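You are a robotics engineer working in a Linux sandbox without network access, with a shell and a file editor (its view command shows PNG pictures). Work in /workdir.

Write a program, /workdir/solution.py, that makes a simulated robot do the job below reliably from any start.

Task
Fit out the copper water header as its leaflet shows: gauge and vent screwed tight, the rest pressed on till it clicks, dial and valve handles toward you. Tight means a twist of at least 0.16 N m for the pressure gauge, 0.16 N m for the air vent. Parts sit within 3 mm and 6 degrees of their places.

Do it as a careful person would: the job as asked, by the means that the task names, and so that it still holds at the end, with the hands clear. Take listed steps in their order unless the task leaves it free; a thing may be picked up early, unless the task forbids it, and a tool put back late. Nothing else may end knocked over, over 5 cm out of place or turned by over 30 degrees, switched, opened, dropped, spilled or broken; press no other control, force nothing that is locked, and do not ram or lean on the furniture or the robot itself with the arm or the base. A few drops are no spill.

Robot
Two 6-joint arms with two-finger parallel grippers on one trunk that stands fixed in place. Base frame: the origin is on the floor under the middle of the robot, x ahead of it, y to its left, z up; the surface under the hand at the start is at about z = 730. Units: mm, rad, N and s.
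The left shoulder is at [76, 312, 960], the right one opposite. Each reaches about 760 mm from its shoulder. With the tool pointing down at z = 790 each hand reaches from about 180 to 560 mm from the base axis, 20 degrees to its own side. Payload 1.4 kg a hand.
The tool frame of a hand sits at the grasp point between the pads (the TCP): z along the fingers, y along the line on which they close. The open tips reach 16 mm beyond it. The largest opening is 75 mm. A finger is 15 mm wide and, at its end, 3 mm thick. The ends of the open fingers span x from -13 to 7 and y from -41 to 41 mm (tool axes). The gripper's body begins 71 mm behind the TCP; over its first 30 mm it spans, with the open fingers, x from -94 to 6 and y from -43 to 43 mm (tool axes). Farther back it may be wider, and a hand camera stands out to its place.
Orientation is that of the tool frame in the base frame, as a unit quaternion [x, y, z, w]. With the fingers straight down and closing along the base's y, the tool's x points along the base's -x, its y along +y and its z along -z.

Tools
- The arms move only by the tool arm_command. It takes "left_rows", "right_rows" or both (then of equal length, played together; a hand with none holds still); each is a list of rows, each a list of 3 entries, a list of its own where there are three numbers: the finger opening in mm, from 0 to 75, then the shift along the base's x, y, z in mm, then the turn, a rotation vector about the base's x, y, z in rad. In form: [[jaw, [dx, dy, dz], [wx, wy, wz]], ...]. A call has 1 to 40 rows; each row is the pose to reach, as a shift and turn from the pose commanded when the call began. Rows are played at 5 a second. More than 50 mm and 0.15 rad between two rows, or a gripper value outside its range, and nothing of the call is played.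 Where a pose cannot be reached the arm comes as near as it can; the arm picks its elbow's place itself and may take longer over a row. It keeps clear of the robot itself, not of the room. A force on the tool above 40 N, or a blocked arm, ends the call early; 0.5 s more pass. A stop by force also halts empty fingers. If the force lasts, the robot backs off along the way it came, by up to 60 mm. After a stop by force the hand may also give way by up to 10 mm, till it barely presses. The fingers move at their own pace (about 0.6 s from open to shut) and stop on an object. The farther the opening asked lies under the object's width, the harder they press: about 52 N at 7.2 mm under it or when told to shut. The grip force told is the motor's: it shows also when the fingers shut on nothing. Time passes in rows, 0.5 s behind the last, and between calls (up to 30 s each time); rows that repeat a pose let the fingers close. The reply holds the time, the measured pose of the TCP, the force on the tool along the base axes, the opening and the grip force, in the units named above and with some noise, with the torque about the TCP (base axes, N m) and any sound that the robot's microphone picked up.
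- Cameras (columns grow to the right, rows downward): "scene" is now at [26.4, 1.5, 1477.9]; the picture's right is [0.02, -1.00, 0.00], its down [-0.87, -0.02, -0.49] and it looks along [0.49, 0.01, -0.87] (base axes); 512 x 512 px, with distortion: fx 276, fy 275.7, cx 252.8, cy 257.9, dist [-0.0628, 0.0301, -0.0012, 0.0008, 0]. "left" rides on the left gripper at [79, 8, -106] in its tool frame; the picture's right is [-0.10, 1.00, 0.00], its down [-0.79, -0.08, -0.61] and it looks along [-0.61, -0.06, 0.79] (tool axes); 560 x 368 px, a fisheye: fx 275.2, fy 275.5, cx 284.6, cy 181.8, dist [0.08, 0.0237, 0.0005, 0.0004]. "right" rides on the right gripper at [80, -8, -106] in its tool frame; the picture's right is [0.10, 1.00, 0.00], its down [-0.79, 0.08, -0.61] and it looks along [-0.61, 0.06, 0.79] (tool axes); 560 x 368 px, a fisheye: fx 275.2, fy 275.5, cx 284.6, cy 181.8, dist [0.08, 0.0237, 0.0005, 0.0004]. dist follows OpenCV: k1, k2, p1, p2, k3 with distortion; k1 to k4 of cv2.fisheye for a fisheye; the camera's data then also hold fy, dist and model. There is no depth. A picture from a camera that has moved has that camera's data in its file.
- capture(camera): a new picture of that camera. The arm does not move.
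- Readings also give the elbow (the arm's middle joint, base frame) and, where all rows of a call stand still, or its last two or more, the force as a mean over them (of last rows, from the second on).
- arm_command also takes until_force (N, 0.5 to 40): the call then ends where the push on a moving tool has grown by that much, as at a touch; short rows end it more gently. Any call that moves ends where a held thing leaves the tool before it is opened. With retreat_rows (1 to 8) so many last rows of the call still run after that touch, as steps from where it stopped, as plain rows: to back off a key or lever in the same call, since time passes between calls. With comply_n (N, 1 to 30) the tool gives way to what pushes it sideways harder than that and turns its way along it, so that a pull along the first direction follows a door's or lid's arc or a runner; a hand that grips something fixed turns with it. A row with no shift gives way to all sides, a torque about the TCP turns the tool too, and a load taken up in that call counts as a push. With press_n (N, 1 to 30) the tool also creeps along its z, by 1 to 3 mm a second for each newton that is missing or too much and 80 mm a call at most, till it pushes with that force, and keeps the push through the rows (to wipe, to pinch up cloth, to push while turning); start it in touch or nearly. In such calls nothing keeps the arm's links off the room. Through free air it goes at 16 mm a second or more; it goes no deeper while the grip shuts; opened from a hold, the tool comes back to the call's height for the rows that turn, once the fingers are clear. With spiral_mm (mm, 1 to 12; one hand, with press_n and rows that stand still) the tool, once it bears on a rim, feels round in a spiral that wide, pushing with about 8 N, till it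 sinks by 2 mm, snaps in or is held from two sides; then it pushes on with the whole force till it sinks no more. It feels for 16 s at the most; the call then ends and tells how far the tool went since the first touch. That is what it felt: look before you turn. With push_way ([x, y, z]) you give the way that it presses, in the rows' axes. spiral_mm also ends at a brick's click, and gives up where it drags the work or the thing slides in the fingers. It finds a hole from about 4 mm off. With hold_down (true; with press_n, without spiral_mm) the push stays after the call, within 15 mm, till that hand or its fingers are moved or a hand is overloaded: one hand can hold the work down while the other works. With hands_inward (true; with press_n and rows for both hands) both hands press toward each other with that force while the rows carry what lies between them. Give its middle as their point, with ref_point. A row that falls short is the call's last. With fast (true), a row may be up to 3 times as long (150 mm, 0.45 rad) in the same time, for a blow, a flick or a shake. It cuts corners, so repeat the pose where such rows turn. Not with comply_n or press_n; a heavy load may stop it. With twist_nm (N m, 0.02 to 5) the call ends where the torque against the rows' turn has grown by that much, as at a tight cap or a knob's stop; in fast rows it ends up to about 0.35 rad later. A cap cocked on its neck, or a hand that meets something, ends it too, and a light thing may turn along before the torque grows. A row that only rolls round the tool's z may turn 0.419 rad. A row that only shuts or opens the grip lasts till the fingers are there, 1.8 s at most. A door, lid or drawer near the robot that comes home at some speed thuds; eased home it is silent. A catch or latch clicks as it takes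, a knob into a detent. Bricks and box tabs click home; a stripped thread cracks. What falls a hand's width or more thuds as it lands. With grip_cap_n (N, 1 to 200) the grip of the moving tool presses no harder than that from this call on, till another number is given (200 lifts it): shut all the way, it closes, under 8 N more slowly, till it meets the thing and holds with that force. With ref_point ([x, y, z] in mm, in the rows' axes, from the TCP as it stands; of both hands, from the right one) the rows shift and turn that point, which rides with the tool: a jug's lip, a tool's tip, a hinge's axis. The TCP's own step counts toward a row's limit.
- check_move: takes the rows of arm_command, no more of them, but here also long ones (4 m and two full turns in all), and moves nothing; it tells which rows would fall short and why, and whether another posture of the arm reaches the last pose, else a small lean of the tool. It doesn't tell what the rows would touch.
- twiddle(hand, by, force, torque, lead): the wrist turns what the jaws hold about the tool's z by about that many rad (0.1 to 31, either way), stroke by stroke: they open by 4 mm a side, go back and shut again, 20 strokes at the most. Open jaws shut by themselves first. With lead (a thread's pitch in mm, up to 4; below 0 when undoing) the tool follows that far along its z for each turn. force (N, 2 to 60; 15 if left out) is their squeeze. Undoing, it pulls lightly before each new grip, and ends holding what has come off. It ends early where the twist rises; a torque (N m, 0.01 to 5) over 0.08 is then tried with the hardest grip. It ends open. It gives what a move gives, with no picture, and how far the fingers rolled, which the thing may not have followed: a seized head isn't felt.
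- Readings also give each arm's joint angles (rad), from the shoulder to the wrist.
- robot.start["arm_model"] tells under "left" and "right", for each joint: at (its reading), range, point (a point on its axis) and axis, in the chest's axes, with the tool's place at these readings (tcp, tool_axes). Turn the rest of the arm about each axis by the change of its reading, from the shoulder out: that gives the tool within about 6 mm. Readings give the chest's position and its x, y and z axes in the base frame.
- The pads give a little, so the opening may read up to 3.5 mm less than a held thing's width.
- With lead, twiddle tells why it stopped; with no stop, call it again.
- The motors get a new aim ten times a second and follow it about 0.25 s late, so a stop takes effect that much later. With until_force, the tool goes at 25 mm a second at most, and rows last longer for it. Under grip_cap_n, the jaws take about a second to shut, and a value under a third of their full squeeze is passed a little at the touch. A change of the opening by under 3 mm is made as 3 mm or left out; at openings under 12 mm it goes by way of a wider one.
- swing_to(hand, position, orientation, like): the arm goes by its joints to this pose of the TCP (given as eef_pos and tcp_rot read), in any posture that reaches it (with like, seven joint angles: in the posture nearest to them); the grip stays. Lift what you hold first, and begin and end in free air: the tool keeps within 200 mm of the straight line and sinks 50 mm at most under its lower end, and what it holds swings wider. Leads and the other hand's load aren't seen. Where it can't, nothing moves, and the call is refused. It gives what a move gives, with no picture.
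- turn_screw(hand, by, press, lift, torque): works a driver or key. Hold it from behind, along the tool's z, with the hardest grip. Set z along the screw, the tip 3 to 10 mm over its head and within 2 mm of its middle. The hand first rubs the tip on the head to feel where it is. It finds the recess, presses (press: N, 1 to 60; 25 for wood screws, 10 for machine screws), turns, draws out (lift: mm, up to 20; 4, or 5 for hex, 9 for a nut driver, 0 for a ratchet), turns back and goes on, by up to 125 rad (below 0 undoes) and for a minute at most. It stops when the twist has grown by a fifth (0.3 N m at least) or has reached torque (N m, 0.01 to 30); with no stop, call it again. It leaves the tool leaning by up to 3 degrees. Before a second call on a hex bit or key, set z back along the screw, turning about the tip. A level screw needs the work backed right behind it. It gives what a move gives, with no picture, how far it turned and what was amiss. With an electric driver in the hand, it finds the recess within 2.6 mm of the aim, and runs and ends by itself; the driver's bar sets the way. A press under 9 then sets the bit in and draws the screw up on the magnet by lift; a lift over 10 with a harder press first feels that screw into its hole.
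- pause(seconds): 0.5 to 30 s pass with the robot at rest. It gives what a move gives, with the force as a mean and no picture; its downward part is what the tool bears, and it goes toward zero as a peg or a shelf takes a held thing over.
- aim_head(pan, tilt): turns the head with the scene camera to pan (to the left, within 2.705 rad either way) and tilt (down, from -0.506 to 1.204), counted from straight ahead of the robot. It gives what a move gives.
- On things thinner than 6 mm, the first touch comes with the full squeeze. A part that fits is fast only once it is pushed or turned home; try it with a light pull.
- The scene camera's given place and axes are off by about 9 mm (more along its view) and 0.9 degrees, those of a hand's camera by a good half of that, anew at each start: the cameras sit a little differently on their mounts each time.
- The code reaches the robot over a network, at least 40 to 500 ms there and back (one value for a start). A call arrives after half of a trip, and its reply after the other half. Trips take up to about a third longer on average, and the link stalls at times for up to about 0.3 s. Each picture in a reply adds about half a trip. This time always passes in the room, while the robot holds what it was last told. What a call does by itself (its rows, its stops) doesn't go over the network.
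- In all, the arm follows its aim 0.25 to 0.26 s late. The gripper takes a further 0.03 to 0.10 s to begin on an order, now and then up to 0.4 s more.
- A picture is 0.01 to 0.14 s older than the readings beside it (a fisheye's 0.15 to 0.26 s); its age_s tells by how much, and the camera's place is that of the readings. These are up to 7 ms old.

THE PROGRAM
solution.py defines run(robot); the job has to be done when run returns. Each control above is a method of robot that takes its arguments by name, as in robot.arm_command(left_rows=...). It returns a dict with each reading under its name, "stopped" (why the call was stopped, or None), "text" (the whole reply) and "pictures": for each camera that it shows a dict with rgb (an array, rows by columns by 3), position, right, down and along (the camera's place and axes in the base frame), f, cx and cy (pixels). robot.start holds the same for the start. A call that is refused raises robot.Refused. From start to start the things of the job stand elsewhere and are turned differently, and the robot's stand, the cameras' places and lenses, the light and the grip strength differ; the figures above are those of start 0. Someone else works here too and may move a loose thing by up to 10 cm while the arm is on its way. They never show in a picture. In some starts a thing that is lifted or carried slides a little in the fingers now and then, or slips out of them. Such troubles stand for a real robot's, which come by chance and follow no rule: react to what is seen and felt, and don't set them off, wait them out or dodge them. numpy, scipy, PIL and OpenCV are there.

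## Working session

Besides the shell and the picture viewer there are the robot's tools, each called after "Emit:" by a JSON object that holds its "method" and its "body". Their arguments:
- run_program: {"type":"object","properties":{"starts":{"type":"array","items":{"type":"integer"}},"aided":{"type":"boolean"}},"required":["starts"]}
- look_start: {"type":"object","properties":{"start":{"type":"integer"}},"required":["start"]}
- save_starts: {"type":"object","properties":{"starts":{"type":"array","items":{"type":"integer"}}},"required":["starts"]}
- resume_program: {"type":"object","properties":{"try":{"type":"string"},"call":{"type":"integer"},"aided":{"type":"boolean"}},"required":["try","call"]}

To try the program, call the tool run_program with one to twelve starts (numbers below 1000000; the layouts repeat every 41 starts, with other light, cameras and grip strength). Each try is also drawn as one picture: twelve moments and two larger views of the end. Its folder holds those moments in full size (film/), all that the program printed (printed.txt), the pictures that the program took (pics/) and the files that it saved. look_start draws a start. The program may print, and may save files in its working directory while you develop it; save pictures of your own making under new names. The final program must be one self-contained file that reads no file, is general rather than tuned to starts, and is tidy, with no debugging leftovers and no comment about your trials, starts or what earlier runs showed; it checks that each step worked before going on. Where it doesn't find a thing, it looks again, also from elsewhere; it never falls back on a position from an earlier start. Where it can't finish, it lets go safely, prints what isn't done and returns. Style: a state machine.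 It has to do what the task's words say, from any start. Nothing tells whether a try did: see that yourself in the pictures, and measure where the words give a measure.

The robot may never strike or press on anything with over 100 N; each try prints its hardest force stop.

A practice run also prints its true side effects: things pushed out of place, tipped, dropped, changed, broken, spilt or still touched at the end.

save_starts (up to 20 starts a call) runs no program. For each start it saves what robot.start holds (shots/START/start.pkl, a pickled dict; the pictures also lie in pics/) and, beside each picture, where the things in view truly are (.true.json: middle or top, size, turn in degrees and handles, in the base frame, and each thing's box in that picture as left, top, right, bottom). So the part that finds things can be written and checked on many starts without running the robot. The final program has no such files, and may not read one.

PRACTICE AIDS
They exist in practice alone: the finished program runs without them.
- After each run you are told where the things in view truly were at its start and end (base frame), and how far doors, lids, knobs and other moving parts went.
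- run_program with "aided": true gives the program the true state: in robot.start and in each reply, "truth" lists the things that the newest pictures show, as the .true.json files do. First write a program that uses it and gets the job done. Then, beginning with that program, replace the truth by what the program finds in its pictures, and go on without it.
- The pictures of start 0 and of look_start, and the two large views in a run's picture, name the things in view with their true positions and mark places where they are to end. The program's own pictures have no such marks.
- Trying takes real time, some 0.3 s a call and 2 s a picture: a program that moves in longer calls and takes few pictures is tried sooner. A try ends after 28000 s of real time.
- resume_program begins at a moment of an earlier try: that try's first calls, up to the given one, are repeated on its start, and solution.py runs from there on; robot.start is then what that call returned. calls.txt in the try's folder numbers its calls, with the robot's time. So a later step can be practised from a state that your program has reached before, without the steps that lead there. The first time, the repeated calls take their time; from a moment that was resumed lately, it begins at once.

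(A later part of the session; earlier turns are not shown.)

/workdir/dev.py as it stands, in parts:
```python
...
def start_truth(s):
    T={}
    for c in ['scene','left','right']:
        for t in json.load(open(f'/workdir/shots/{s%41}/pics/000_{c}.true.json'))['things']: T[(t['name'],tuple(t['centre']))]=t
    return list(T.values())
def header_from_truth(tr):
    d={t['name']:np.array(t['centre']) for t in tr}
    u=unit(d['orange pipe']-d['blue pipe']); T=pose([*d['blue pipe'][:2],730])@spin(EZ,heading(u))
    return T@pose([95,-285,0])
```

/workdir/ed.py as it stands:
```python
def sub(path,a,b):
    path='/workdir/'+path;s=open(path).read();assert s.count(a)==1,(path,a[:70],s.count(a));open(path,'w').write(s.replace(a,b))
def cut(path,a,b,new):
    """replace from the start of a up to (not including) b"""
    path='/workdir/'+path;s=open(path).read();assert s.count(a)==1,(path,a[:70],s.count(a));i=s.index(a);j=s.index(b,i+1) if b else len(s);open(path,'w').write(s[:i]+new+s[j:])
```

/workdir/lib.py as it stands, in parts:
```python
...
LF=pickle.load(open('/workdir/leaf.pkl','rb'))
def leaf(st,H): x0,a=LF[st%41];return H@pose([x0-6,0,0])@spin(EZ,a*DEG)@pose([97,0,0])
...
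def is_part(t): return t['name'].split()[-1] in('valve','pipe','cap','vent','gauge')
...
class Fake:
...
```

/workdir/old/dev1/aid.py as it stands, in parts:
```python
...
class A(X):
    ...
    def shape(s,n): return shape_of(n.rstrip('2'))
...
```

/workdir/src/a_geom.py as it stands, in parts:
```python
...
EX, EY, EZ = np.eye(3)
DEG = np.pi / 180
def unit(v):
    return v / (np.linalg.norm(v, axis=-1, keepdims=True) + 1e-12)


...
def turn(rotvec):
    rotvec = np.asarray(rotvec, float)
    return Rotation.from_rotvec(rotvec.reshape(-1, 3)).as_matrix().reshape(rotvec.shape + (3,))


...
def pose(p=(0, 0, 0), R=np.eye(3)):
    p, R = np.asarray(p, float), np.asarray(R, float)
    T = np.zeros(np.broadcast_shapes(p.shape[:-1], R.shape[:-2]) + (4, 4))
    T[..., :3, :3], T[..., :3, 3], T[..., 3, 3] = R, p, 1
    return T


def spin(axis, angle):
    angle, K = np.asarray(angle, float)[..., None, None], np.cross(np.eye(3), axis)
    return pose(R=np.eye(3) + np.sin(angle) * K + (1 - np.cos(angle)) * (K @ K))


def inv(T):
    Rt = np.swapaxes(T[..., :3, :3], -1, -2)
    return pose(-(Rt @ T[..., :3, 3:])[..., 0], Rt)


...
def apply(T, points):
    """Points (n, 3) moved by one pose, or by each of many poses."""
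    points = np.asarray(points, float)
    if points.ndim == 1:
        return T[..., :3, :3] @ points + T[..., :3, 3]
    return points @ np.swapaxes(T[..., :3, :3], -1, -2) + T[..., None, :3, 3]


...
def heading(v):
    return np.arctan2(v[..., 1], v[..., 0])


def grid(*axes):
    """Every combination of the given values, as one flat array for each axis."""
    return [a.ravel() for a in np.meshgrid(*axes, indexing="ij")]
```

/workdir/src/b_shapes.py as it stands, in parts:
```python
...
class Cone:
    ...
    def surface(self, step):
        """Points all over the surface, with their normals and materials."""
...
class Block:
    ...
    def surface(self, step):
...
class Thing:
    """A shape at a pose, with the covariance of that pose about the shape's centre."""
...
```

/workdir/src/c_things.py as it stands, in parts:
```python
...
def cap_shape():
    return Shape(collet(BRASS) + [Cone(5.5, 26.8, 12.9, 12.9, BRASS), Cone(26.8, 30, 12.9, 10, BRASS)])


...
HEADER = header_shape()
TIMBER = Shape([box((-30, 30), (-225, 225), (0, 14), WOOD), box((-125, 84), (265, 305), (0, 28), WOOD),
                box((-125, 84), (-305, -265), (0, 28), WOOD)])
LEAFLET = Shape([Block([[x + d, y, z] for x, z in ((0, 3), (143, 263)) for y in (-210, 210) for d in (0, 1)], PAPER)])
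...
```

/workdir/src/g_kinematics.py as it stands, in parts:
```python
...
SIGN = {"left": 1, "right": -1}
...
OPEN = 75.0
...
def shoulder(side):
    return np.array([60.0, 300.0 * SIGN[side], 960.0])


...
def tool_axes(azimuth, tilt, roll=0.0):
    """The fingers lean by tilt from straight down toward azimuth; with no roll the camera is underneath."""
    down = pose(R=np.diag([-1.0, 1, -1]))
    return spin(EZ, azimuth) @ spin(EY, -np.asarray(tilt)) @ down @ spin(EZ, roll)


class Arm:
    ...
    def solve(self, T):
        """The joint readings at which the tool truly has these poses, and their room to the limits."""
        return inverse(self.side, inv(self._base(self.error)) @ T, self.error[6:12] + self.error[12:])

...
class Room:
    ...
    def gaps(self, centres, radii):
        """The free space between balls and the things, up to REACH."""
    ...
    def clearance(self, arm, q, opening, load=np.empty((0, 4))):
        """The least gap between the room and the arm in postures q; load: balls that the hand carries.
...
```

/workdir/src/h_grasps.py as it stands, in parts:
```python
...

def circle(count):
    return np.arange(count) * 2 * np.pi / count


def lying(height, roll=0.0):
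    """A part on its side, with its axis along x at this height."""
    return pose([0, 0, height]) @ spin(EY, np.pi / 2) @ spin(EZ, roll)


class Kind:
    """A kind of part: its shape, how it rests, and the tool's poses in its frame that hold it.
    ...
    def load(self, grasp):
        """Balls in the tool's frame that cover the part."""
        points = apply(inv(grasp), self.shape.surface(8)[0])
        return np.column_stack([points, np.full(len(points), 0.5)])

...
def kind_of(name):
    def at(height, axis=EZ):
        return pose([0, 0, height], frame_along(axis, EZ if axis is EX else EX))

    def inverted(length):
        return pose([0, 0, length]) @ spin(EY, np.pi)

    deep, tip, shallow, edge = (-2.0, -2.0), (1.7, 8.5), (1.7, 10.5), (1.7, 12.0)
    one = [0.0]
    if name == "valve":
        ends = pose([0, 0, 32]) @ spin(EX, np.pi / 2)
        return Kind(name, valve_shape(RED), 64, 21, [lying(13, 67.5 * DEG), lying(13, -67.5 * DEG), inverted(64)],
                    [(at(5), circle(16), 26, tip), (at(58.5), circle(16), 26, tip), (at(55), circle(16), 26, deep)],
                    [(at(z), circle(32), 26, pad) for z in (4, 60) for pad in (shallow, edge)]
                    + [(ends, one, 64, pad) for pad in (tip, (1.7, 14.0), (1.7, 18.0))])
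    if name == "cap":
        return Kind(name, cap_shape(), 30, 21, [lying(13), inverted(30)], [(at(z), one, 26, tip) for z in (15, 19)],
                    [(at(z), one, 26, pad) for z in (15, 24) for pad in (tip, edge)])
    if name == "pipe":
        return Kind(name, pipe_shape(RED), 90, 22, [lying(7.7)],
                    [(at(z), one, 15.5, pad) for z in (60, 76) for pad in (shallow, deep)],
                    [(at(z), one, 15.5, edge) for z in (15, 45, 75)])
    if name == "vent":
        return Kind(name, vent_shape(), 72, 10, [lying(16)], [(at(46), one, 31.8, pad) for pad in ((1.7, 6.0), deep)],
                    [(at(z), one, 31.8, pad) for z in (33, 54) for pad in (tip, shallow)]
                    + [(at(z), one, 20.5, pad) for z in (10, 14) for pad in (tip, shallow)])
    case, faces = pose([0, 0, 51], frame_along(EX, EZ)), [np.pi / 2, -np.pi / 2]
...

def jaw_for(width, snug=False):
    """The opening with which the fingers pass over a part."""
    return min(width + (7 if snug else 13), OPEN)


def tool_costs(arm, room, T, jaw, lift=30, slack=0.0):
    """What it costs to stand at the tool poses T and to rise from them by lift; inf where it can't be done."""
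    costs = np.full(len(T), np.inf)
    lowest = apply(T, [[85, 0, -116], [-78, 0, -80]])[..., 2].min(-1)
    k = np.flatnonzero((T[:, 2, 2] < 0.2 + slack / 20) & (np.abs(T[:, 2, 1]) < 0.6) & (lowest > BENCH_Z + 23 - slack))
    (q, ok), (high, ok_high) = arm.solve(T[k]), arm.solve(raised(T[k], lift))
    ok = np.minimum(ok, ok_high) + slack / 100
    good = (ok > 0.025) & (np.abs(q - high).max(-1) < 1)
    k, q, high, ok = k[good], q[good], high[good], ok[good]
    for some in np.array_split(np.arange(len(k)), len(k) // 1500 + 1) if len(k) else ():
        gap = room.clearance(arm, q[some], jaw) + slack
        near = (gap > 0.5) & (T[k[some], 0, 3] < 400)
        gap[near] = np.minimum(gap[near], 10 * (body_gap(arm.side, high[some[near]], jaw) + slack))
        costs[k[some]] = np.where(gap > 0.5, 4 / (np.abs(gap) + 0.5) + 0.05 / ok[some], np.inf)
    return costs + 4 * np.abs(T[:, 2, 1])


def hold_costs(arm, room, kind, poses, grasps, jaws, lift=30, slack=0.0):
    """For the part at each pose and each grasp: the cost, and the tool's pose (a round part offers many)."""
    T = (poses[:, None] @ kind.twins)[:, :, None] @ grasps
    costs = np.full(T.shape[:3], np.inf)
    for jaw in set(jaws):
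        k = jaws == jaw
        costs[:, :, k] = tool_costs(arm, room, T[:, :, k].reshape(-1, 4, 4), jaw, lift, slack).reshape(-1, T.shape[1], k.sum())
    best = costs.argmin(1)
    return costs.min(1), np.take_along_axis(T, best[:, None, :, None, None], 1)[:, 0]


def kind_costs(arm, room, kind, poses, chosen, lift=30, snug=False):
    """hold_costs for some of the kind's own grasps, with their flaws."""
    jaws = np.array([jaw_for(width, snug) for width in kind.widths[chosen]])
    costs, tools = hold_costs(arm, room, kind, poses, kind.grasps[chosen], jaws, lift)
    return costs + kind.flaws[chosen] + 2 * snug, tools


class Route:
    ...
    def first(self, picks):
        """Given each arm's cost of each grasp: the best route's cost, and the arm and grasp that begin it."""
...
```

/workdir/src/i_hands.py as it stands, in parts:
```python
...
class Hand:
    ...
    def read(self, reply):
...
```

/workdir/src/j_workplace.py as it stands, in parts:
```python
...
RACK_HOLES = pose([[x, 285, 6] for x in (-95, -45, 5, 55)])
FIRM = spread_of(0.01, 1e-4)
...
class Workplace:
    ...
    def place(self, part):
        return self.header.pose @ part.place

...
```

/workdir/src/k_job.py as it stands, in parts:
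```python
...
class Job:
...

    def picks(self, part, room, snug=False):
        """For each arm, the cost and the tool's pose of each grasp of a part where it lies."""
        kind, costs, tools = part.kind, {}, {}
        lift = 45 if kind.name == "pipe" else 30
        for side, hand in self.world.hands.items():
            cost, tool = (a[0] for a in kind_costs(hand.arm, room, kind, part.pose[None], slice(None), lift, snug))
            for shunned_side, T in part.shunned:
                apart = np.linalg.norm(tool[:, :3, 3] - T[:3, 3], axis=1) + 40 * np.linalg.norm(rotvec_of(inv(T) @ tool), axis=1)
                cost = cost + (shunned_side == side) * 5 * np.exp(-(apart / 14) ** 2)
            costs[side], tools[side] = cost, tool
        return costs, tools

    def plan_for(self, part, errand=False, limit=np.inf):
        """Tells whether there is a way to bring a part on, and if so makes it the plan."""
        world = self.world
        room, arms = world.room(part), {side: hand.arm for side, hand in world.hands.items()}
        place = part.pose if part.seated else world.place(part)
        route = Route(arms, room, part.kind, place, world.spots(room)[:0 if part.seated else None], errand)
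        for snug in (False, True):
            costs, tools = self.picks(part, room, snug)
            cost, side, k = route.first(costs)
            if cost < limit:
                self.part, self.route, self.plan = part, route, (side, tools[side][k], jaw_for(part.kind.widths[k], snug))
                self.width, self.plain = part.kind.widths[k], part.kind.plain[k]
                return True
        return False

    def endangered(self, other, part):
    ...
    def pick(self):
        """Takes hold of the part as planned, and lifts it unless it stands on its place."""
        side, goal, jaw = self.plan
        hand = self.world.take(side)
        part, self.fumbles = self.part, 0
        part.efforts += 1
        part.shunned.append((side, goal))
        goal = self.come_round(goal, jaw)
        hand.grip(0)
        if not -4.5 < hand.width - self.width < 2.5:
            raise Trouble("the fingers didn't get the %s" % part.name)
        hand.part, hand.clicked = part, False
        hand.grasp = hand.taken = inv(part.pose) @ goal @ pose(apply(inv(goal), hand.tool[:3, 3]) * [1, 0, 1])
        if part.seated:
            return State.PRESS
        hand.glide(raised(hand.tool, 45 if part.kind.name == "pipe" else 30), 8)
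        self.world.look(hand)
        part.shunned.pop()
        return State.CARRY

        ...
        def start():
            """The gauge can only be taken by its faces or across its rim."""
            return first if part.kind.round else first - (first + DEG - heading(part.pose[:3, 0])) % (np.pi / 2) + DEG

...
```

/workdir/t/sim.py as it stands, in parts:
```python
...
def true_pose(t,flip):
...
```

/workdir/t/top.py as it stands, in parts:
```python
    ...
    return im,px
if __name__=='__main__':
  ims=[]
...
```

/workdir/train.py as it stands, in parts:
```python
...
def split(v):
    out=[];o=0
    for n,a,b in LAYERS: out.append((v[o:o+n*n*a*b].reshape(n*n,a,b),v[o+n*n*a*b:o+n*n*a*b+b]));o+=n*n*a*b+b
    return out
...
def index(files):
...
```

View /workdir/v/a.png

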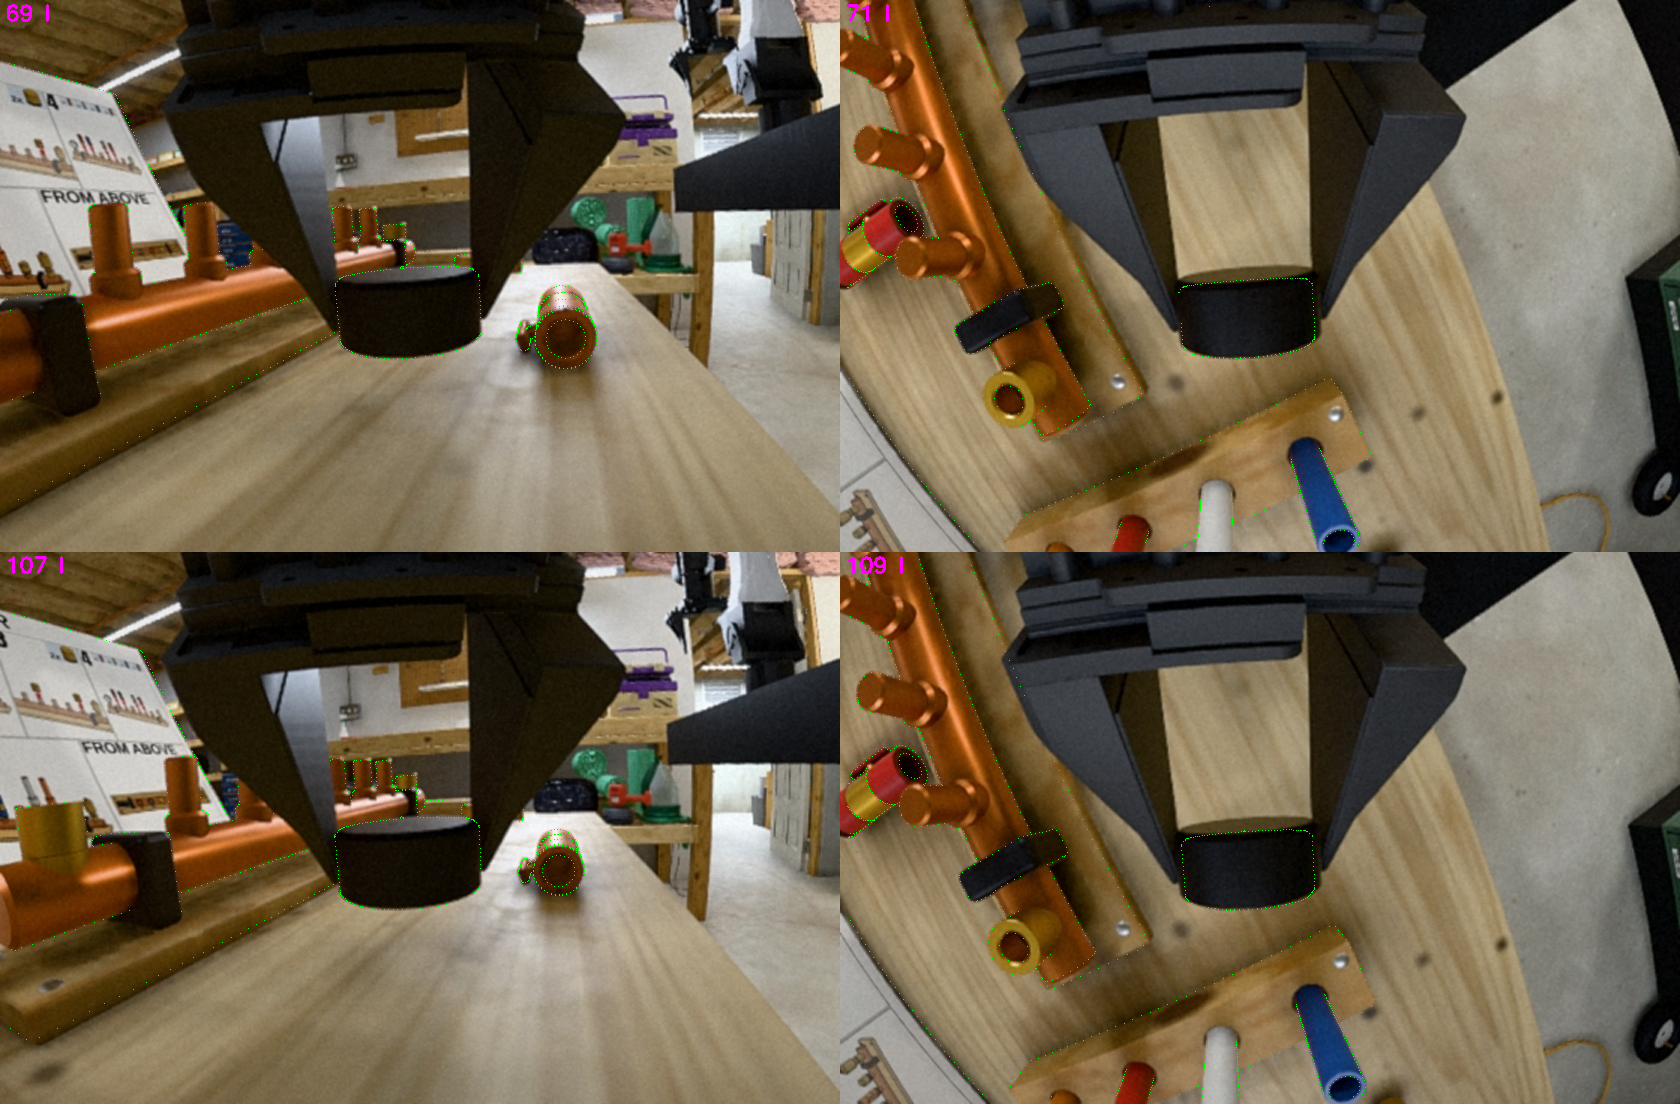

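```bash
cd /workdir && cat t/sim.py; cat t/slip.py t/slip2.py; cat dev.py
```

```text
"""kinematic dry run: sim.py 'starts' flip [v]"""
from lib import *
VERB=len(sys.argv)>3
def true_pose(t,flip):
    k=t['name'].split()[-1];P=part_poses(t)
    if t['tilt']==0: return P[0]
    c=np.array(t['centre']);kd=kind_of(k)
    if k=='valve':
        T=min(P,key=lambda T:abs(T[2,0]+.38));return T@pose([0,0,64])@spin(EX,np.pi) if flip else T
    if t['tilt']==90: return pose([*c[:2],730])@spin(EZ,heading(P[-1][:3,2])+np.pi*flip)@kd.rests[1]
    def worst(T):
        p=apply(T,kd.shape.surface(4)[0]);return -abs(np.minimum(ROOM.gaps(p,0.),p[:,2]-730).min())
    return max(P,key=worst)
class Sim:
    Refused=RuntimeError
    def __init__(s,st):
        s.start=pickle.load(open(f'/workdir/shots/{st}/start.pkl','rb'));s.T={h:forward(h,qof(s.start,h)) for h in SIGN};s.w={h:75. for h in SIGN};s.n=0;s.rows=0;s.low=99;s.q={}
    def arm_command(s,**k):
        side='left' if 'left_rows' in k else 'right';rows=k[side+'_rows'];s.n+=1;s.rows+=len(rows);T0=s.T[side];J=s.J;hand=J.world.hands[side]
        R=np.array([r[1]+r[2] for r in rows]);Ts=nudge(R[:,:3],R[:,3:],T0[:3,3])@T0
        d=np.array([difference(b,a,a[:3,3]) for a,b in zip([T0,*Ts],Ts)]);assert np.linalg.norm(d[:,:3],axis=1).max()<50 and np.linalg.norm(d[:,3:],axis=1).max()<.15
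        q,ok=inverse(side,Ts)
        if ok.min()<-.01: print('   UNREACHABLE',s.state,ok.min())
        if body_gap(side,q,rows[0][0]).min()<-1: print('   BODY',s.state,body_gap(side,q,rows[0][0]).min())
        if J.world.header and s.state not in('PRESS',):
            g=J.world.room(J.part if s.state=='SCREW' else None).clearance(hand.arm,q,s.w[side] if hand.part else max(rows[0][0],1) if rows[0][0] else s.w[side]).min()
            if g<-1 and rows[0][0]>0: print('   GAP %.1f'%g,s.state,J.part.name,sys._getframe(3).f_code.co_name)
        s.T[side]=T=Ts[-1];r={'stopped':None};jaw=rows[0][0];s.w[side]=jaw if jaw>0 else (J.width-1 if s.state!='SCREW' else 30);mz=0
        fz=0
        if s.state=='PUT_DOWN' and hand.part: up=max(0,J.goal[2,3]-(T@inv(hand.grasp))[2,3]);T=raised(T,up);fz=4*(up>0)
        if s.state=='SET_ON' and hand.part: up=max(0,J.goal[2,3]+6*J.part.kind.threaded-(T@inv(hand.grasp))[2,3]);T=raised(T,up);fz=7.1*(up>0)
        if s.state=='SCREW' and J.part.turned>8*np.pi-2.6*DEG and jaw==0: mz=.6
        qq=inverse(side,T)[0]
        r.update({side+'_joint angles':np.insert(qq,2,0),side+'_eef_pos':T[:3,3],side+'_grip_width':s.w[side],side+'_force':[0,0,fz],side+'_moment':[0,0,mz]});return r
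class V: eye=np.zeros(3)
def look(W,hand,target=None,strained=False):
    W.robot.pics+=1
    if hand.part: hand.part.pose=hand.tool@inv(hand.grasp);hand.sure=1
    return V
def press(h,*a): h.relax();return True
Hand.press=press
Workplace.look=look;Job.inspect=lambda J:State.FINISH
def seek(J): print('   SEEK',J.part.name);J.part.searches=9;return State.CHOOSE
Job.seek=seek
for st in eval(sys.argv[1]):
    tr=start_truth(st);H=header_from_truth(tr);R=Sim(st);R.pics=0;J=R.J=Job(R);W=J.world;t0=time.time();R.state='ORIENT'
    W.take(None)
    W.header,W.leaflet=Thing(HEADER,H,FIRM),Thing(LEAFLET,leaf(st,H));W.fixed+=[W.header,Thing(TIMBER,H),W.leaflet];ROOM=W.room()
    for t in tr:
        if is_part(t):
            p=[p for p in W.parts if t['name'] in p.name and p.pose is None][0];p.pose=true_pose(t,int(sys.argv[2]));p.spread=spread_of(1,DEG)
    nv=len(W.sweep());state=State.CHOOSE;msg='';last=None
    while state is not State.DONE:
        R.state=state.name;t1=time.time();new=J.step(state)
        if VERB: print(state.name,J.part.name,'%.1fs'%(time.time()-t1))
        if new is State.PICK:
            if J.part is not last: msg+=' '+J.part.name[0]+J.part.name.split()[-1][0]+':';last=J.part
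            msg+=J.plan[0][0].upper()+'e'*J.route.errand+'m'*(not J.plain)+'s'*bool(J.plan[2]<jaw_for(J.width))
        if new is State.PUT_DOWN: msg+='^' if J.goal[2,2]>.99 else '_' if abs(J.goal[2,2])<.01 else '?'
        if new is State.SET_ON: msg+='%d'%(angle_between(J.hand.grasp[:3,2],-EZ)/DEG)
        state=new
    print(st,msg,'| views',nv,'calls',R.n,'pics',R.pics,'%.0fs'%(time.time()-t0),flush=True)
"""all carries: grasp, drift and slips"""
from lib import *
P=kit()
for run in sys.argv[1:]:
  L=reclog(run);cur=None;out=[]
  for e in L:
    if 'mark' in e: j=e['job'];state=e['mark']
    if 'mark' in e and state=='PICK': cur=dict(n=e['n'],name=P[j['part'][1]].name,w=j['width'],plain=j['plain'],g=[],slip=None,ws=[],gf=0);out.append(cur)
    if not cur: continue
    if e.get('call')=='arm_command':
        s='left' if 'left_rows' in e['args'] else 'right';r=e['reply']
        if e['args'][s+'_rows'][-1][0]==0 and state in('PICK','CARRY','PUT_DOWN','SET_ON'):
            cur['ws'].append(r[s+'_grip_width']);cur['gf']=r[s+'_grasp_force']
            if (r[s+'_grip_width']<6 or 'left the tool' in (r['stopped'] or '')) and not cur['slip']: cur['slip']=(e['n'],state,(r['stopped'] or '')[11:18],len(e['args'][s+'_rows']))
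    if 'view' in e:
        h=e['world']['hands'][e['side']]
        if h['part'] is not None: cur['g'].append(h['rest']['grasp']);cur.setdefault('taken',h['rest']['taken'])
  for c in out:
    if c['slip'] or 'all' in os.environ.get('M',''):
        G=c.get('taken');s=''
        if G is not None: s='tcp %s z %s'%(G[:3,3].round(0),G[:3,2].round(1))+' drift '+str([(round(np.linalg.norm((inv(G)@g)[:3,3])),round(np.linalg.norm(rotvec_of(inv(G)@g))/DEG)) for g in c['g'][:5]])
        print(run,c['n'],c['name'],c['w'],'plain' if c['plain'] else 'make',c['ws'][:3],c['gf'],c['slip'],s)
  print(run,len(out),'picks; 64:',sum(c['w']==64 for c in out),'makeshift',sum(not c['plain'] for c in out))
from lib import *
P=kit()
for run,n in [('035_start0',745),('035_start1',43),('035_start10',886),('035_start21',454),('035_start21',675),('035_start29',566),('035_start29',590),('035_start29',704),('035_start3',545)]:
  L=reclog(run);H=header_from_truth(start_truth(int(run.split('start')[1])));k=0
  for e in L:
    if 'mark' in e and e['n']<n: name=P[e['job']['part'][1]].name if e['job']['part'] else '';Hw=e['world']['header']
    if e.get('call')=='arm_command' and e['n']==n:
        s='left' if 'left_rows' in e['args'] else 'right';print(run,n,name,'left at',apply(inv(Hw),e['reply'][s+'_eef_pos']).round(0),e['reply'].get('heard'),end=' ')
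    if e.get('call')=='capture' and e['n']>n:
        ts=[t for t in e['reply']['truth'] if t['name'] in name]
        if ts: print('landed',apply(inv(H),ts[0]['centre']).round(0),ts[0]['tilt'],'seen at',e['n'],end='');break
  print()
"""dev loader: executes the src files into this namespace"""
import glob as _g, pickle, time, sys, os, json
for _f in sorted(_g.glob(''+os.environ.get('SRC','/workdir/src')+'/*.py')): exec(compile(open(_f).read(),_f,'exec'))
np.set_printoptions(precision=2,suppress=True,linewidth=170)
def qof(r,h): return np.delete(np.array(r[h+'_joint angles']),2)
def Tof(r,h): return pose(r[h+'_eef_pos'],Rotation.from_quat(r[h+'_tcp_rot']).as_matrix())
def load(run):
    return pickle.load(open(_g.glob(f'/workdir/runs/{run}*')[0]+'/log.pkl','rb'))
def start_truth(s):
    T={}
    for c in ['scene','left','right']:
        for t in json.load(open(f'/workdir/shots/{s%41}/pics/000_{c}.true.json'))['things']: T[(t['name'],tuple(t['centre']))]=t
    return list(T.values())
def header_from_truth(tr):
    d={t['name']:np.array(t['centre']) for t in tr}
    u=unit(d['orange pipe']-d['blue pipe']); T=pose([*d['blue pipe'][:2],730])@spin(EZ,heading(u))
    return T@pose([95,-285,0])
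```

```bash
cd /workdir && ./py t/slip2.py; ./py t/slip.py 035_start0 035_start1 035_start10 035_start21 035_start23 035_start26 035_start29 035_start3 038_start0 | cut -c1-220; cat > t/hp.py <<'E'
from lib import *
for st in range(41):
    H=header_from_truth(start_truth(st));print(st,H[:2,3].round(0),round(heading(H[:3,0])/DEG),'leaf',np.round(LF[st],0),end=' | ')
E
./py t/hp.py
```

```text
035_start0 745 blue valve left at [110. -41. 208.] None landed [ 131. -119.   11.] 90 seen at 749
035_start1 43 pressure gauge left at [-136.  183.   23.] None landed [-71. 201.  19.] 69 seen at 48
035_start10 886 orange pipe left at [-136.   49.  103.] None landed [123.  84.  13.] 90 seen at 890
035_start21 454 orange valve left at [-148.  141.   55.] thud landed [-110.  178.   11.] 90 seen at 458
035_start21 675 red valve left at [155.  98.  52.] None landed [131.  86.  11.] 90 seen at 680
035_start29 566 white valve left at [-105.  106.  146.] None landed [-171.  188.   18.] 90 seen at 570
035_start29 590 white valve left at [-106. -130.   88.] None landed [-131.  -98.   32.] 180 seen at 594
035_start29 704 blue valve left at [-175.  290.  138.] thud, thud landed [ 117.  430. -719.] 90 seen at 708
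035_start3 545 white valve left at [ 130. -298.   48.] None landed [ 120. -271.   11.] 90 seen at 549
035_start0 735 blue valve 64 make [63.8, 63.8, 0.0] 40.0 (745, 'CARRY', 'row 10 ', 23) tcp [ 1.  9. 32.] z [-0.3 -0.9  0. ] drift [(2, 6)]
035_start0 1499 orange valve 26 plain [0.0] 39.8 (1505, 'PICK', '', 2) 
035_start0 1508 orange valve 26 plain [0.0] 40.6 (1514, 'PICK', '', 2) 
035_start0 1517 orange valve 26 plain [0.0] 39.7 (1526, 'PICK', '', 2) 
035_start0 1529 orange valve 26 plain [0.0] 40.0 (1536, 'PICK', '', 2) 
035_start0 1539 orange valve 26 plain [0.0] 40.2 (1548, 'PICK', '', 2) 
035_start0 38 picks; 64: 2 makeshift 5
035_start1 25 pressure gauge 47.8 make [46.4, 46.4, 46.4] 40.9 (43, 'PUT_DOWN', 'row 1 (', 3) tcp [-8. -5. 56.] z [ 0.7  0.5 -0.5] drift [(1, 1), (0, 0), (1, 1), (0, 0)]
035_start1 26 picks; 64: 0 makeshift 1
035_start10 855 orange pipe 15.5 plain [14.9, 14.4, 14.4] 35.9 (886, 'CARRY', 'row 13 ', 13) tcp [-4.  0. 70.] z [ 0.5 -0.  -0.9] drift [(0, 0), (0, 0), (0, 0), (0, 0), (0, 0)]
035_start10 20 picks; 64: 0 makeshift 3
035_start21 442 orange valve 26 plain [25.0, 25.0, 0.0] 45.0 (454, 'CARRY', 'row 20 ', 24) tcp [-3.  8.  4.] z [ 0.4 -0.9  0.3] drift [(1, 1)]
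035_start21 664 red valve 26 plain [24.8, 0.0] 45.3 (675, 'PICK', 'row 5 (', 5) 
035_start21 25 picks; 64: 1 makeshift 2
035_start23 14 picks; 64: 0 makeshift 5
035_start26 22 picks; 64: 0 makeshift 1
035_start29 554 white valve 26 plain [25.0, 25.0, 0.0] 40.4 (566, 'CARRY', 'row 4 (', 17) tcp [ 1.  2. 67.] z [-0.1 -0.4 -0.9] drift [(0, 2)]
035_start29 574 white valve 26 plain [25.0, 25.0, 0.0] 40.6 (590, 'CARRY', 'row 18 ', 21) tcp [-8.  0. 61.] z [ 0.9 -0.  -0.5] drift [(1, 1)]
035_start29 691 blue valve 26 plain [25.0, 25.0, 0.0] 40.5 (704, 'CARRY', 'row 20 ', 25) tcp [-3.  7. 66.] z [ 0.2 -0.6 -0.8] drift [(0, 0)]
035_start29 37 picks; 64: 0 makeshift 1
035_start3 536 white valve 26 plain [25.2, 0.0] 42.0 (545, 'PICK', 'row 5 (', 5) 
035_start3 30 picks; 64: 0 makeshift 2
038_start0 27 picks; 64: 2 makeshift 3
0 [510. -20.] 0 leaf [182  10] | 1 [ 560. -120.] 0 leaf [154   5] | 2 [ 360. -120.] 0 leaf [218   9] | 3 [460. -70.] 0 leaf [180   1] | 4 [560.  30.] 0 leaf [184  -1] | 5 [460.  30.] 0 leaf [202  -3] | 6 [510. -70.] 0 leaf [210  -7] | 7 [460.  30.] 0 leaf [220   6] | 8 [ 460. -120.] 0 leaf [140   1] | 9 [510. -70.] 0 leaf [216   6] | 10 [460. -70.] 0 leaf [182   2] | 11 [360. -20.] 0 leaf [208  13] | 12 [460. -20.] 0 leaf [222  -6] | 13 [410. -70.] 0 leaf [192  10] | 14 [410. -20.] 0 leaf [220   8] | 15 [510. -70.] 0 leaf [182  -8] | 16 [410.  30.] 0 leaf [220  -4] | 17 [510. -70.] 0 leaf [228  -7] | 18 [ 510. -120.] 0 leaf [202   3] | 19 [510. -70.] 0 leaf [242  -9] | 20 [460. -20.] 0 leaf [198  -3] | 21 [ 276. -446.] -45 leaf [194   1] | 22 [510. -20.] 0 leaf [218  -5] | 23 [360. -20.] 0 leaf [226  -2] | 24 [ 510. -120.] 0 leaf [222  -9] | 25 [410. -20.] 0 leaf [210  -1] | 26 [510. -70.] 0 leaf [190  14] | 27 [460. -70.] 0 leaf [174   3] | 28 [510.  30.] 0 leaf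 [218   5] | 29 [ 510. -120.] 0 leaf [204  -3] | 30 [410. -70.] 0 leaf [202   2] | 31 [ 360. -120.] 0 leaf [268  -1] | 32 [510.  30.] 0 leaf [198   5] | 33 [510. -70.] 0 leaf [188  -4] | 34 [ 460. -170.] 0 leaf [192  -5] | 35 [460.  30.] 0 leaf [192   1] | 36 [460. -70.] 0 leaf [130  -2] | 37 [410. -70.] 0 leaf [188   2] | 38 [ 510. -120.] 0 leaf [148   8] | 39 [460.  30.] 0 leaf [208  11] | 40 [510. -20.] 0 leaf [212   7] | 
```

```bash
cd /workdir && cat > t/mc.py <<'E'
"""mc.py N kinds : can a dropped part be picked?"""
from lib import *
rng=np.random.default_rng(int(os.environ.get('SEED',0)));start=pickle.load(open('/workdir/shots/0/start.pkl','rb'));HS=[header_from_truth(start_truth(s)) for s in range(41)]
def case(kind):
    st=rng.integers(41);J=Job(Fake(start));W=J.world;H=HS[st]
    W.header,W.leaflet=Thing(HEADER,H,FIRM),Thing(LEAFLET,leaf(st,H));W.fixed+=[W.header,Thing(TIMBER,H),W.leaflet]
    ps=[p for p in W.parts if p.kind.name==kind];part=ps[rng.integers(len(ps))]
    for p in W.parts[:W.parts.index(part)]: p.pose=W.place(p);p.fitted=p.seated=p.fast=True
    for p,T in zip([p for p in W.parts if p.kind.name=='pipe'],RACK_HOLES[[3,1,0,2]]):
        if p.pose is None and p is not part: p.pose=H@T
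    room=W.room();k=part.kind
    while True:
        rest=k.rests[rng.integers(1,min(len(k.rests),3 if kind in('valve','gauge') else 2))];xy=[rng.uniform(-200,170),rng.uniform(-260,260)]
        T=H@pose([*xy,0])@spin(EZ,rng.uniform(0,7))@rest
        if room.gaps(apply(T,k.shape.surface(4)[0]),0.).min()>0: break
    part.pose=T;return st,J,part,np.array(xy),room
if __name__=='__main__':
  for kind in sys.argv[2:]:
    out=[]
    for i in range(int(sys.argv[1])):
        st,J,part,xy,room=case(kind);c=min(v.min() for s in(False,True) for v in J.picks(part,room,s)[0].values())
        far=min(np.linalg.norm((part.centre-shoulder(s))[:2]) for s in SIGN);out.append([*xy,far,c,room.gaps(apply(part.pose,part.shape.surface(4)[0]),0.).min(),st])
    out=np.array(out);bad=~np.isfinite(out[:,3]);front=out[:,0]<0
    print(kind,'front bad %d/%d behind bad %d/%d'%(bad[front].sum(),front.sum(),bad[~front].sum(),(~front).sum()))
    if 'V' in os.environ: print(' '.join('(%d,%d r%d g%d)'%(o[0],o[1],o[2],o[4]) for o in out[bad]))
E
time V=1 ./py t/mc.py 100 valve cap pipe vent gauge
```

```text
valve front bad 1/52 behind bad 3/48
(-187,119 r240 g30) (145,95 r645 g30) (129,-121 r576 g30) (124,52 r629 g30)
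cap front bad 2/57 behind bad 7/43
(-89,247 r270 g0) (131,-142 r587 g30) (135,131 r632 g30) (51,228 r553 g6) (102,-189 r551 g30) (105,-23 r672 g30) (-177,52 r294 g30) (122,239 r623 g21) (90,-60 r582 g30)
pipe front bad 2/59 behind bad 10/41
(-199,202 r239 g30) (48,108 r563 g5) (-167,-232 r140 g30) (123,-11 r597 g30) (135,-43 r614 g30) (129,232 r595 g30) (132,76 r661 g30) (54,89 r509 g5) (163,-182 r614 g30) (135,-55 r647 g30) (138,-198 r589 g30) (131,139 r691 g30)
vent front bad 0/68 behind bad 1/32
(78,-114 r617 g30)
gauge front bad 2/63 behind bad 1/37
(-103,14 r156 g30) (162,107 r677 g30) (-177,-250 r127 g30)
real	2m35.944s
user	2m18.643s
sys	0m4.111s
```

```bash
cd /workdir && cat ed.py && cat > t/e1.py <<'E'
from ed import *
sub('src/h_grasps.py','''        return Kind(name, cap_shape(), 30, 21, [lying(13), inverted(30)], [(at(z), one, 26, tip) for z in (15, 19)],
                    [(at(z), one, 26, pad) for z in (15, 24) for pad in (tip, edge)])''','''        return Kind(name, cap_shape(), 30, 21, [lying(13), inverted(30)], [(at(z), one, 26, tip) for z in (15, 19)],
                    [(at(z), one, 26, pad) for z in (15, 24) for pad in (tip, edge)]
                    + [(by_ends(30), one, 30, pad) for pad in (tip, edge)])''')
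sub('src/h_grasps.py','''        ends = pose([0, 0, 32]) @ spin(EX, np.pi / 2)
''','')
sub('src/h_grasps.py','''[(ends, one, 64, pad)''','''[(by_ends(64), one, 64, pad)''')
sub('src/h_grasps.py','''    deep, tip, shallow, edge =''','''    def by_ends(length):
        return pose([0, 0, length / 2]) @ spin(EX, np.pi / 2)

    deep, tip, shallow, edge =''')
sub('src/h_grasps.py','''def jaw_for(width, snug=False):
    """The opening with which the fingers pass over a part."""
    return min(width + (7 if snug else 13), OPEN)
''','''def jaw_for(width, play=PLAY):
    """The opening with which the fingers pass over a part."""
    return min(width + play, OPEN)


def skewed(tools, skew):
    """Tool poses turned about the upright through their fingertips."""
    tips = pose(apply(tools, [1.7, 0, 8.5]))
    return tips @ spin(EZ, skew) @ inv(tips) @ tools
''')
sub('src/h_grasps.py','''def circle(count):''','''PLAY = 13.0  # mm by which the fingers open wider than the part
# Where the usual way to close in on a part fails: with less play, or askew, so that the fingers swing the part round.
SHIFTS = [(7, 0), (24, 20 * DEG), (24, -20 * DEG), (38, 38 * DEG), (38, -38 * DEG)]


def circle(count):''')
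sub('src/h_grasps.py','''def hold_costs(arm, room, kind, poses, grasps, jaws, lift=30, slack=0.0):''','''def hold_costs(arm, room, kind, poses, grasps, jaws, lift=30, slack=0.0, skew=0.0):''')
sub('src/h_grasps.py','''    costs = np.full(T.shape[:3], np.inf)
    for jaw in set(jaws):''','''    T, costs = skewed(T, skew) if skew else T, np.full(T.shape[:3], np.inf)
    for jaw in set(jaws):''')
sub('src/h_grasps.py','''lift=30, snug=False):
    """hold_costs for some of the kind's own grasps, with their flaws."""
    jaws = np.array([jaw_for(width, snug) for width in kind.widths[chosen]])
    costs, tools = hold_costs(arm, room, kind, poses, kind.grasps[chosen], jaws, lift)
    return costs + kind.flaws[chosen] + 2 * snug, tools''','''lift=30, play=PLAY, skew=0.0):
    """hold_costs for some of the kind's own grasps, with their flaws."""
    jaws = np.array([jaw_for(width, play) for width in kind.widths[chosen]])
    costs, tools = hold_costs(arm, room, kind, poses, kind.grasps[chosen], jaws, lift, 0, skew)
    return costs + kind.flaws[chosen] + 2 * (play != PLAY) + 8 * abs(skew), tools''')
sub('src/k_job.py','''    def picks(self, part, room, snug=False):''','''    def picks(self, part, room, play=PLAY, skew=0.0):''')
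sub('src/k_job.py','''slice(None), lift, snug))''','''slice(None), lift, play, skew))''')
sub('src/k_job.py','''        for snug in (False, True):
            costs, tools = self.picks(part, room, snug)
            cost, side, k = route.first(costs)
            if cost < limit:
                self.part, self.route, self.plan = part, route, (side, tools[side][k], jaw_for(part.kind.widths[k], snug))
                self.width, self.plain = part.kind.widths[k], part.kind.plain[k]
                return True
        return False
''','''        best = limit
        for play, skew in [(PLAY, 0)] + SHIFTS[:1 if part.seated or part.pose[2, 2] > 0.9 else None]:
            costs, tools = self.picks(part, world.room() if skew else room, play, skew)
            cost, side, k = route.first(costs)
            if cost < best:
                best, self.part, self.route = cost, part, route
                self.width, self.plain = part.kind.widths[k], part.kind.plain[k] and not skew
                self.plan = side, tools[side][k], jaw_for(self.width, play), skew
            if best < min(limit, 12):
                break
        return best < limit
''')
sub('src/k_job.py','''        side, goal, jaw = self.plan
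''','''        side, goal, jaw, skew = self.plan
''')
sub('src/k_job.py','''inv(part.pose) @ goal @ pose(''','''inv(part.pose) @ skewed(goal, -skew) @ pose(''')
sub('t/mc.py','''c=min(v.min() for s in(False,True) for v in J.picks(part,room,s)[0].values())''','''c=next((c for play,skew in [(PLAY,0)]+SHIFTS if np.isfinite(c:=min(v.min() for v in J.picks(part,J.world.room() if skew else room,play,skew)[0].values()))),np.inf)''')
sub('t/sim.py',"""+'s'*bool(J.plan[2]<jaw_for(J.width))""","""+'s'*bool(J.plan[2]<jaw_for(J.width))+'k'*bool(J.plan[3])""")
E
./py t/e1.py && time V=1 ./py t/mc.py 100 valve cap pipe vent gauge
```

```text
def sub(path,a,b):
    path='/workdir/'+path;s=open(path).read();assert s.count(a)==1,(path,a[:70],s.count(a));open(path,'w').write(s.replace(a,b))
def cut(path,a,b,new):
    """replace from the start of a up to (not including) b"""
    path='/workdir/'+path;s=open(path).read();assert s.count(a)==1,(path,a[:70],s.count(a));i=s.index(a);j=s.index(b,i+1) if b else len(s);open(path,'w').write(s[:i]+new+s[j:])
valve front bad 0/52 behind bad 0/48

cap front bad 0/57 behind bad 3/43
(135,131 r632 g30) (51,228 r553 g6) (105,-23 r672 g30)
pipe front bad 2/59 behind bad 5/41
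(-199,202 r239 g30) (48,108 r563 g5) (-167,-232 r140 g30) (135,-43 r614 g30) (132,76 r661 g30) (135,-55 r647 g30) (131,139 r691 g30)
vent front bad 0/68 behind bad 0/32

gauge front bad 2/63 behind bad 1/37
(-103,14 r156 g30) (162,107 r677 g30) (-177,-250 r127 g30)
real	1m45.305s
user	1m30.399s
sys	0m3.070s
```

```bash
cd /workdir && time ./py t/sim.py '[4,18,40]' 0; ./py t/sim.py '[4,18,40]' 1; tail -n 2 train3.txt
```

```text
   SEEK inner stop cap
Not done: inner stop cap.
4  pg:Rm^L30 av:R^R30 oc:R37 rv:Re^Le^ ov:L_R^R37 wv:L^L37 bv:L^L30 rv:L29 op:L45 wp:L45 bp:L37 rp:L37 | views 10 calls 504 pics 151 42s
The header is fitted out.
18  pg:R_R^L22 av:Rm_R^R15 oc:R15 ic:R22 ov:L^R15 wv:L_R^R15 rv:R^R37 bv:Lmk_R^R29 op:L^R30 wp:R45 bp:R37 rp:L37 | views 10 calls 527 pics 164 65s
The header is fitted out.
40  wv:Le_ pg:R^L15 av:R_L^R22 oc:L^R22 ic:R30 ov:Rmk^R22 wv:R^R29 bv:R_L^L29 rv:L_R^L29 op:L45 wp:L37 bp:L30 rp:L30 | views 10 calls 527 pics 164 56s
   SEEK inner stop cap
Not done: inner stop cap.
4  pg:Rm_L^L22 av:L_R^R30 oc:R37 rv:Re_ ov:L^R37 wv:R^L37 bv:R^L37 rv:L^L29 op:L45 wp:L45 bp:L37 rp:L37 | views 10 calls 522 pics 156 41s
The header is fitted out.
18  pg:R_R^L22 av:R_L^R22 oc:R15 ic:R22 ov:R_L^R15 wv:R^R15 rv:R^R30 bv:Lmk_L^R29 op:L^R30 wp:R45 bp:R37 rp:L37 | views 10 calls 529 pics 164 79s
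The header is fitted out.
40  wv:Le_ pg:R^L22 av:Rm^R22 oc:L^R22 ic:R30 ov:Rmk_L^R22 wv:R^R29 bv:L^L30 rv:L_L^L22 op:L45 wp:L37 bp:L30 rp:L30 | views 10 calls 515 pics 159 53s
17945 0.63 0.4072
18524 0.65 0.4115
real	2m50.003s
user	2m46.813s
sys	0m1.423s
```

```bash
cd /workdir && tail -n 2 train3.txt && cat t/top.py && ./py t/top.py 4 && cat > t/l4.py <<'E'
from lib import *
tr=start_truth(4);H=header_from_truth(tr)
for t in tr:
    if is_part(t): print(t['name'],apply(inv(H),t['centre']).round(0),np.round(t['centre']),t['tilt'],t['yaw'],[round(np.linalg.norm((t['centre']-shoulder(s))[:2])) for s in SIGN])
E
./py t/l4.py
```

```text
20376 0.71 0.3784
20974 0.72 0.3719
"""top.py starts... : top-down map"""
from lib import *
exec(open('t/sim.py').read().split('class Sim')[0].split('VERB')[1].split('\n',1)[1])
def topmap(scene,s=1.0):
    xs,ys=np.arange(850,0,-1/s),np.arange(520,-520,-1/s);X,Y=np.meshgrid(xs,ys,indexing='ij');eye=np.array([400,0,1e5])
    d,m,i=cast(scene,eye,unit(np.stack([X,Y,0*X+740],-1).reshape(-1,3)-eye));im=np.where(m[:,None]>=0,PAL[m],[225,225,215]).reshape(X.shape+(3,)).astype(np.uint8)
    px=lambda p:(int((520-p[1])*s),int((850-p[0])*s))
    for h in SIGN:
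        for r in (75,500,600,700): cv2.circle(im,px(shoulder(h)),int(r*s),(120,120,255))
    return im,px
if __name__=='__main__':
  ims=[]
  for st in map(int,sys.argv[1:]):
    tr=start_truth(st);H=header_from_truth(tr);fixed=[Thing(PLATE,np.eye(4)),Thing(HEADER,H),Thing(TIMBER,H),Thing(LEAFLET,leaf(st,H)),Thing(OTHER_KIT,H)];ROOM=Room(fixed[1:])
    im,px=topmap(fixed+[Thing(shape_of(t['name']),true_pose(t,0)) for t in tr if is_part(t)],.6)
    cv2.polylines(im,[np.array([px(apply(H,[x,y,0])) for x,y in((-222,-350),(480,-350),(480,868),(-222,868))])],True,(0,0,0));cv2.putText(im,str(st),(5,20),0,.7,(255,0,255),2);ims.append(im)
  montage(ims,3,'a',False)
red valve [-59. 106.  11.] [501. 136. 741.] 90 -26.0 [471, 620]
red pipe [  5. 285.  51.] [565. 315. 781.] 0 90.0 [505, 796]
blue valve [-107.  193.   11.] [453. 223. 741.] 90 -179.0 [400, 654]
blue pipe [-95. 285.  51.] [465. 315. 781.] 0 90.0 [405, 736]
white valve [-182. -246.   11.] [ 378. -216.  741.] 90 153.0 [606, 329]
white pipe [-45. 285.  51.] [515. 315. 781.] 0 90.0 [455, 765]
orange valve [-141.  -42.   11.] [419. -12. 741.] 90 90.0 [476, 460]
orange pipe [ 55. 285.  51.] [615. 315. 781.] 0 90.0 [555, 828]
stop cap [-139.  105.   15.] [421. 135. 745.] 0 -43.0 [397, 565]
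stop cap [119.  70.  15.] [679. 100. 745.] 0 155.0 [651, 737]
pressure gauge [-107. -234.   11.] [ 453. -204.  741.] 90 77.0 [639, 405]
air vent [-87. -95.  16.] [473. -65. 746.] 90 57.0 [551, 475]
```

```bash
cd /workdir && cat > t/e1.py <<'E'
from ed import *
cut('src/h_grasps.py','def skewed(tools, skew):','def tool_costs','''def skewed(tools, skew, part_pose):
    """Tool poses turned about their fingertips, such that a lying part will swing or a standing one tip."""
    axes = unit(np.cross(tools[..., :3, 1], EZ)) if abs(part_pose[2, 2]) > 0.9 else EZ
    tips = pose(apply(tools, [1.7, 0, 8.5]))
    return tips @ pose(R=turn(skew * axes)) @ inv(tips) @ tools


''')
sub('src/h_grasps.py','skewed(T, skew) if skew','skewed(T, skew, poses[0]) if skew')
sub('src/k_job.py','skewed(goal, -skew)','skewed(goal, -skew, part.pose)')
sub('src/k_job.py','''SHIFTS[:1 if part.seated or part.pose[2, 2] > 0.9 else None]''','''SHIFTS[:1 if part.seated else None]''')
sub('src/h_grasps.py','''SHIFTS = [(7, 0), (24, 20 * DEG), (24, -20 * DEG), (38, 38 * DEG), (38, -38 * DEG)]''','''SHIFTS = [(7, 0)] + [(play, side * skew * DEG) for play, skew in ((24, 20), (24, 30), (38, 38)) for side in (1, -1)]''')
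E
./py t/e1.py && cat > t/l4.py <<'E'
from mc import *
exec(open('t/sim.py').read().split('class Sim')[0].split('VERB')[1].split('\n',1)[1])
st=4;tr=start_truth(st);H=HS[st];J=Job(Fake(start));W=J.world
W.header,W.leaflet=Thing(HEADER,H,FIRM),Thing(LEAFLET,leaf(st,H));W.fixed+=[W.header,Thing(TIMBER,H),W.leaflet];ROOM=W.room()
for t in tr:
    if is_part(t): p=[p for p in W.parts if t['name'] in p.name and p.pose is None][0];p.pose=true_pose(t,0)
part=W.parts[3]
for play,skew in [(13,0)]+SHIFTS+[(20,28*DEG),(20,-28*DEG)]:
    c,T=J.picks(part,W.room() if skew else W.room(part),play,skew);k=c['left'].argmin();print(play,round(skew/DEG),c['left'].min(),np.isfinite(c['left']).sum(),T['left'][k][:3,2],T['left'][k][:3,1])
# any tool pose near the cap?
arm=W.hands['left'].arm;room=W.room(part)
a,t,r=grid(np.arange(-90,91,10)*DEG,np.arange(0,70,4)*DEG,np.arange(-130,131,10)*DEG);T=pose(part.centre+[0,0,7])@tool_axes(a,t,r)@pose([-1.7,0,-10]);q,ok=arm.solve(T);k=np.flatnonzero(ok>.025);g=room.clearance(arm,q[k],46);k=k[g>0.5];g=g[g>.5]
for i in np.argsort(np.abs(T[k,2,1]))[:12]: print(np.round([a[k[i]]/DEG,t[k[i]]/DEG,r[k[i]]/DEG,np.arcsin(T[k[i],2,1])/DEG,g[i],ok[k[i]]],2))
E
./py t/l4.py
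```

```text
13 0 inf 0 [ 0.  0. -1.] [-0.91  0.42  0.  ]
7 0 inf 0 [ 0.  0. -1.] [-0.91  0.42  0.  ]
24 20 7.19008334539793 20 [ 0.47 -0.58 -0.66] [0.88 0.32 0.34]
24 -20 7.92209136501809 15 [ 0.37 -0.45 -0.81] [-0.93 -0.14 -0.34]
24 30 10.28015728050293 28 [ 0.57 -0.54 -0.61] [0.81 0.3  0.5 ]
24 -30 10.401353758123772 37 [ 0.51 -0.37 -0.78] [-0.86 -0.13 -0.5 ]
38 38 inf 0 [-0.56  0.26 -0.79] [-0.71  0.33  0.62]
38 -38 inf 0 [ 0.56 -0.26 -0.79] [-0.71  0.33 -0.62]
20 28 10.05141357181556 25 [ 0.54 -0.65 -0.54] [0.83 0.3  0.47]
20 -28 10.159053992875837 33 [ 0.49 -0.25 -0.84] [-0.87 -0.13 -0.47]
[-60.    48.    10.     7.41   6.76   0.04]
[-50.    44.    20.    13.74   6.77   0.11]
[-50.    48.    20.    14.72   4.83   0.19]
[-60.    48.    20.    14.72  10.24   0.09]
[-60.    52.    20.    15.64   9.58   0.16]
[-70.    56.    20.    16.47   1.75   0.06]
[-60.    56.    20.    16.47   1.75   0.22]
[-50.    40.    30.    18.75  10.81   0.06]
[-50.    44.    30.    20.32  10.17   0.15]
[-60.    44.    30.    20.32  10.17   0.06]
[ -20.     24.   -120.    -20.62   10.78    0.03]
[ -30.     28.   -130.    -21.08   10.23    0.07]
```

```bash
cd /workdir && cat > t/e1.py <<'E'
from ed import *
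sub('src/h_grasps.py','''((24, 20), (24, 30), (38, 38))''','''((17, 11), (24, 23), (38, 38))''')
E
./py t/e1.py && ./py t/l4.py | head -9 && ./py t/sim.py '[4]' 0
```

```text
13 0 inf 0 [ 0.  0. -1.] [-0.91  0.42  0.  ]
7 0 inf 0 [ 0.  0. -1.] [-0.91  0.42  0.  ]
17 11 5.781504708734991 15 [ 0.38 -0.71 -0.6 ] [0.92 0.34 0.19]
17 -11 inf 0 [ 0.17 -0.08 -0.98] [-0.89  0.41 -0.19]
24 23 8.715292747572768 18 [ 0.5  -0.57 -0.65] [0.86 0.31 0.39]
24 -23 8.95621607540821 20 [ 0.41 -0.44 -0.8 ] [-0.91 -0.14 -0.39]
38 38 inf 0 [-0.56  0.26 -0.79] [-0.71  0.33  0.62]
38 -38 inf 0 [ 0.56 -0.26 -0.79] [-0.71  0.33 -0.62]
20 28 10.05141357181556 25 [ 0.54 -0.65 -0.54] [0.83 0.3  0.47]
The header is fitted out.
4  pg:Rm^L30 av:R^R30 oc:R37 ic:Lmk^L30 ov:L_R^R37 wv:L^L37 bv:L^L30 rv:L^L30 op:L45 wp:L45 bp:L37 rp:L37 | views 10 calls 520 pics 157 40s
```

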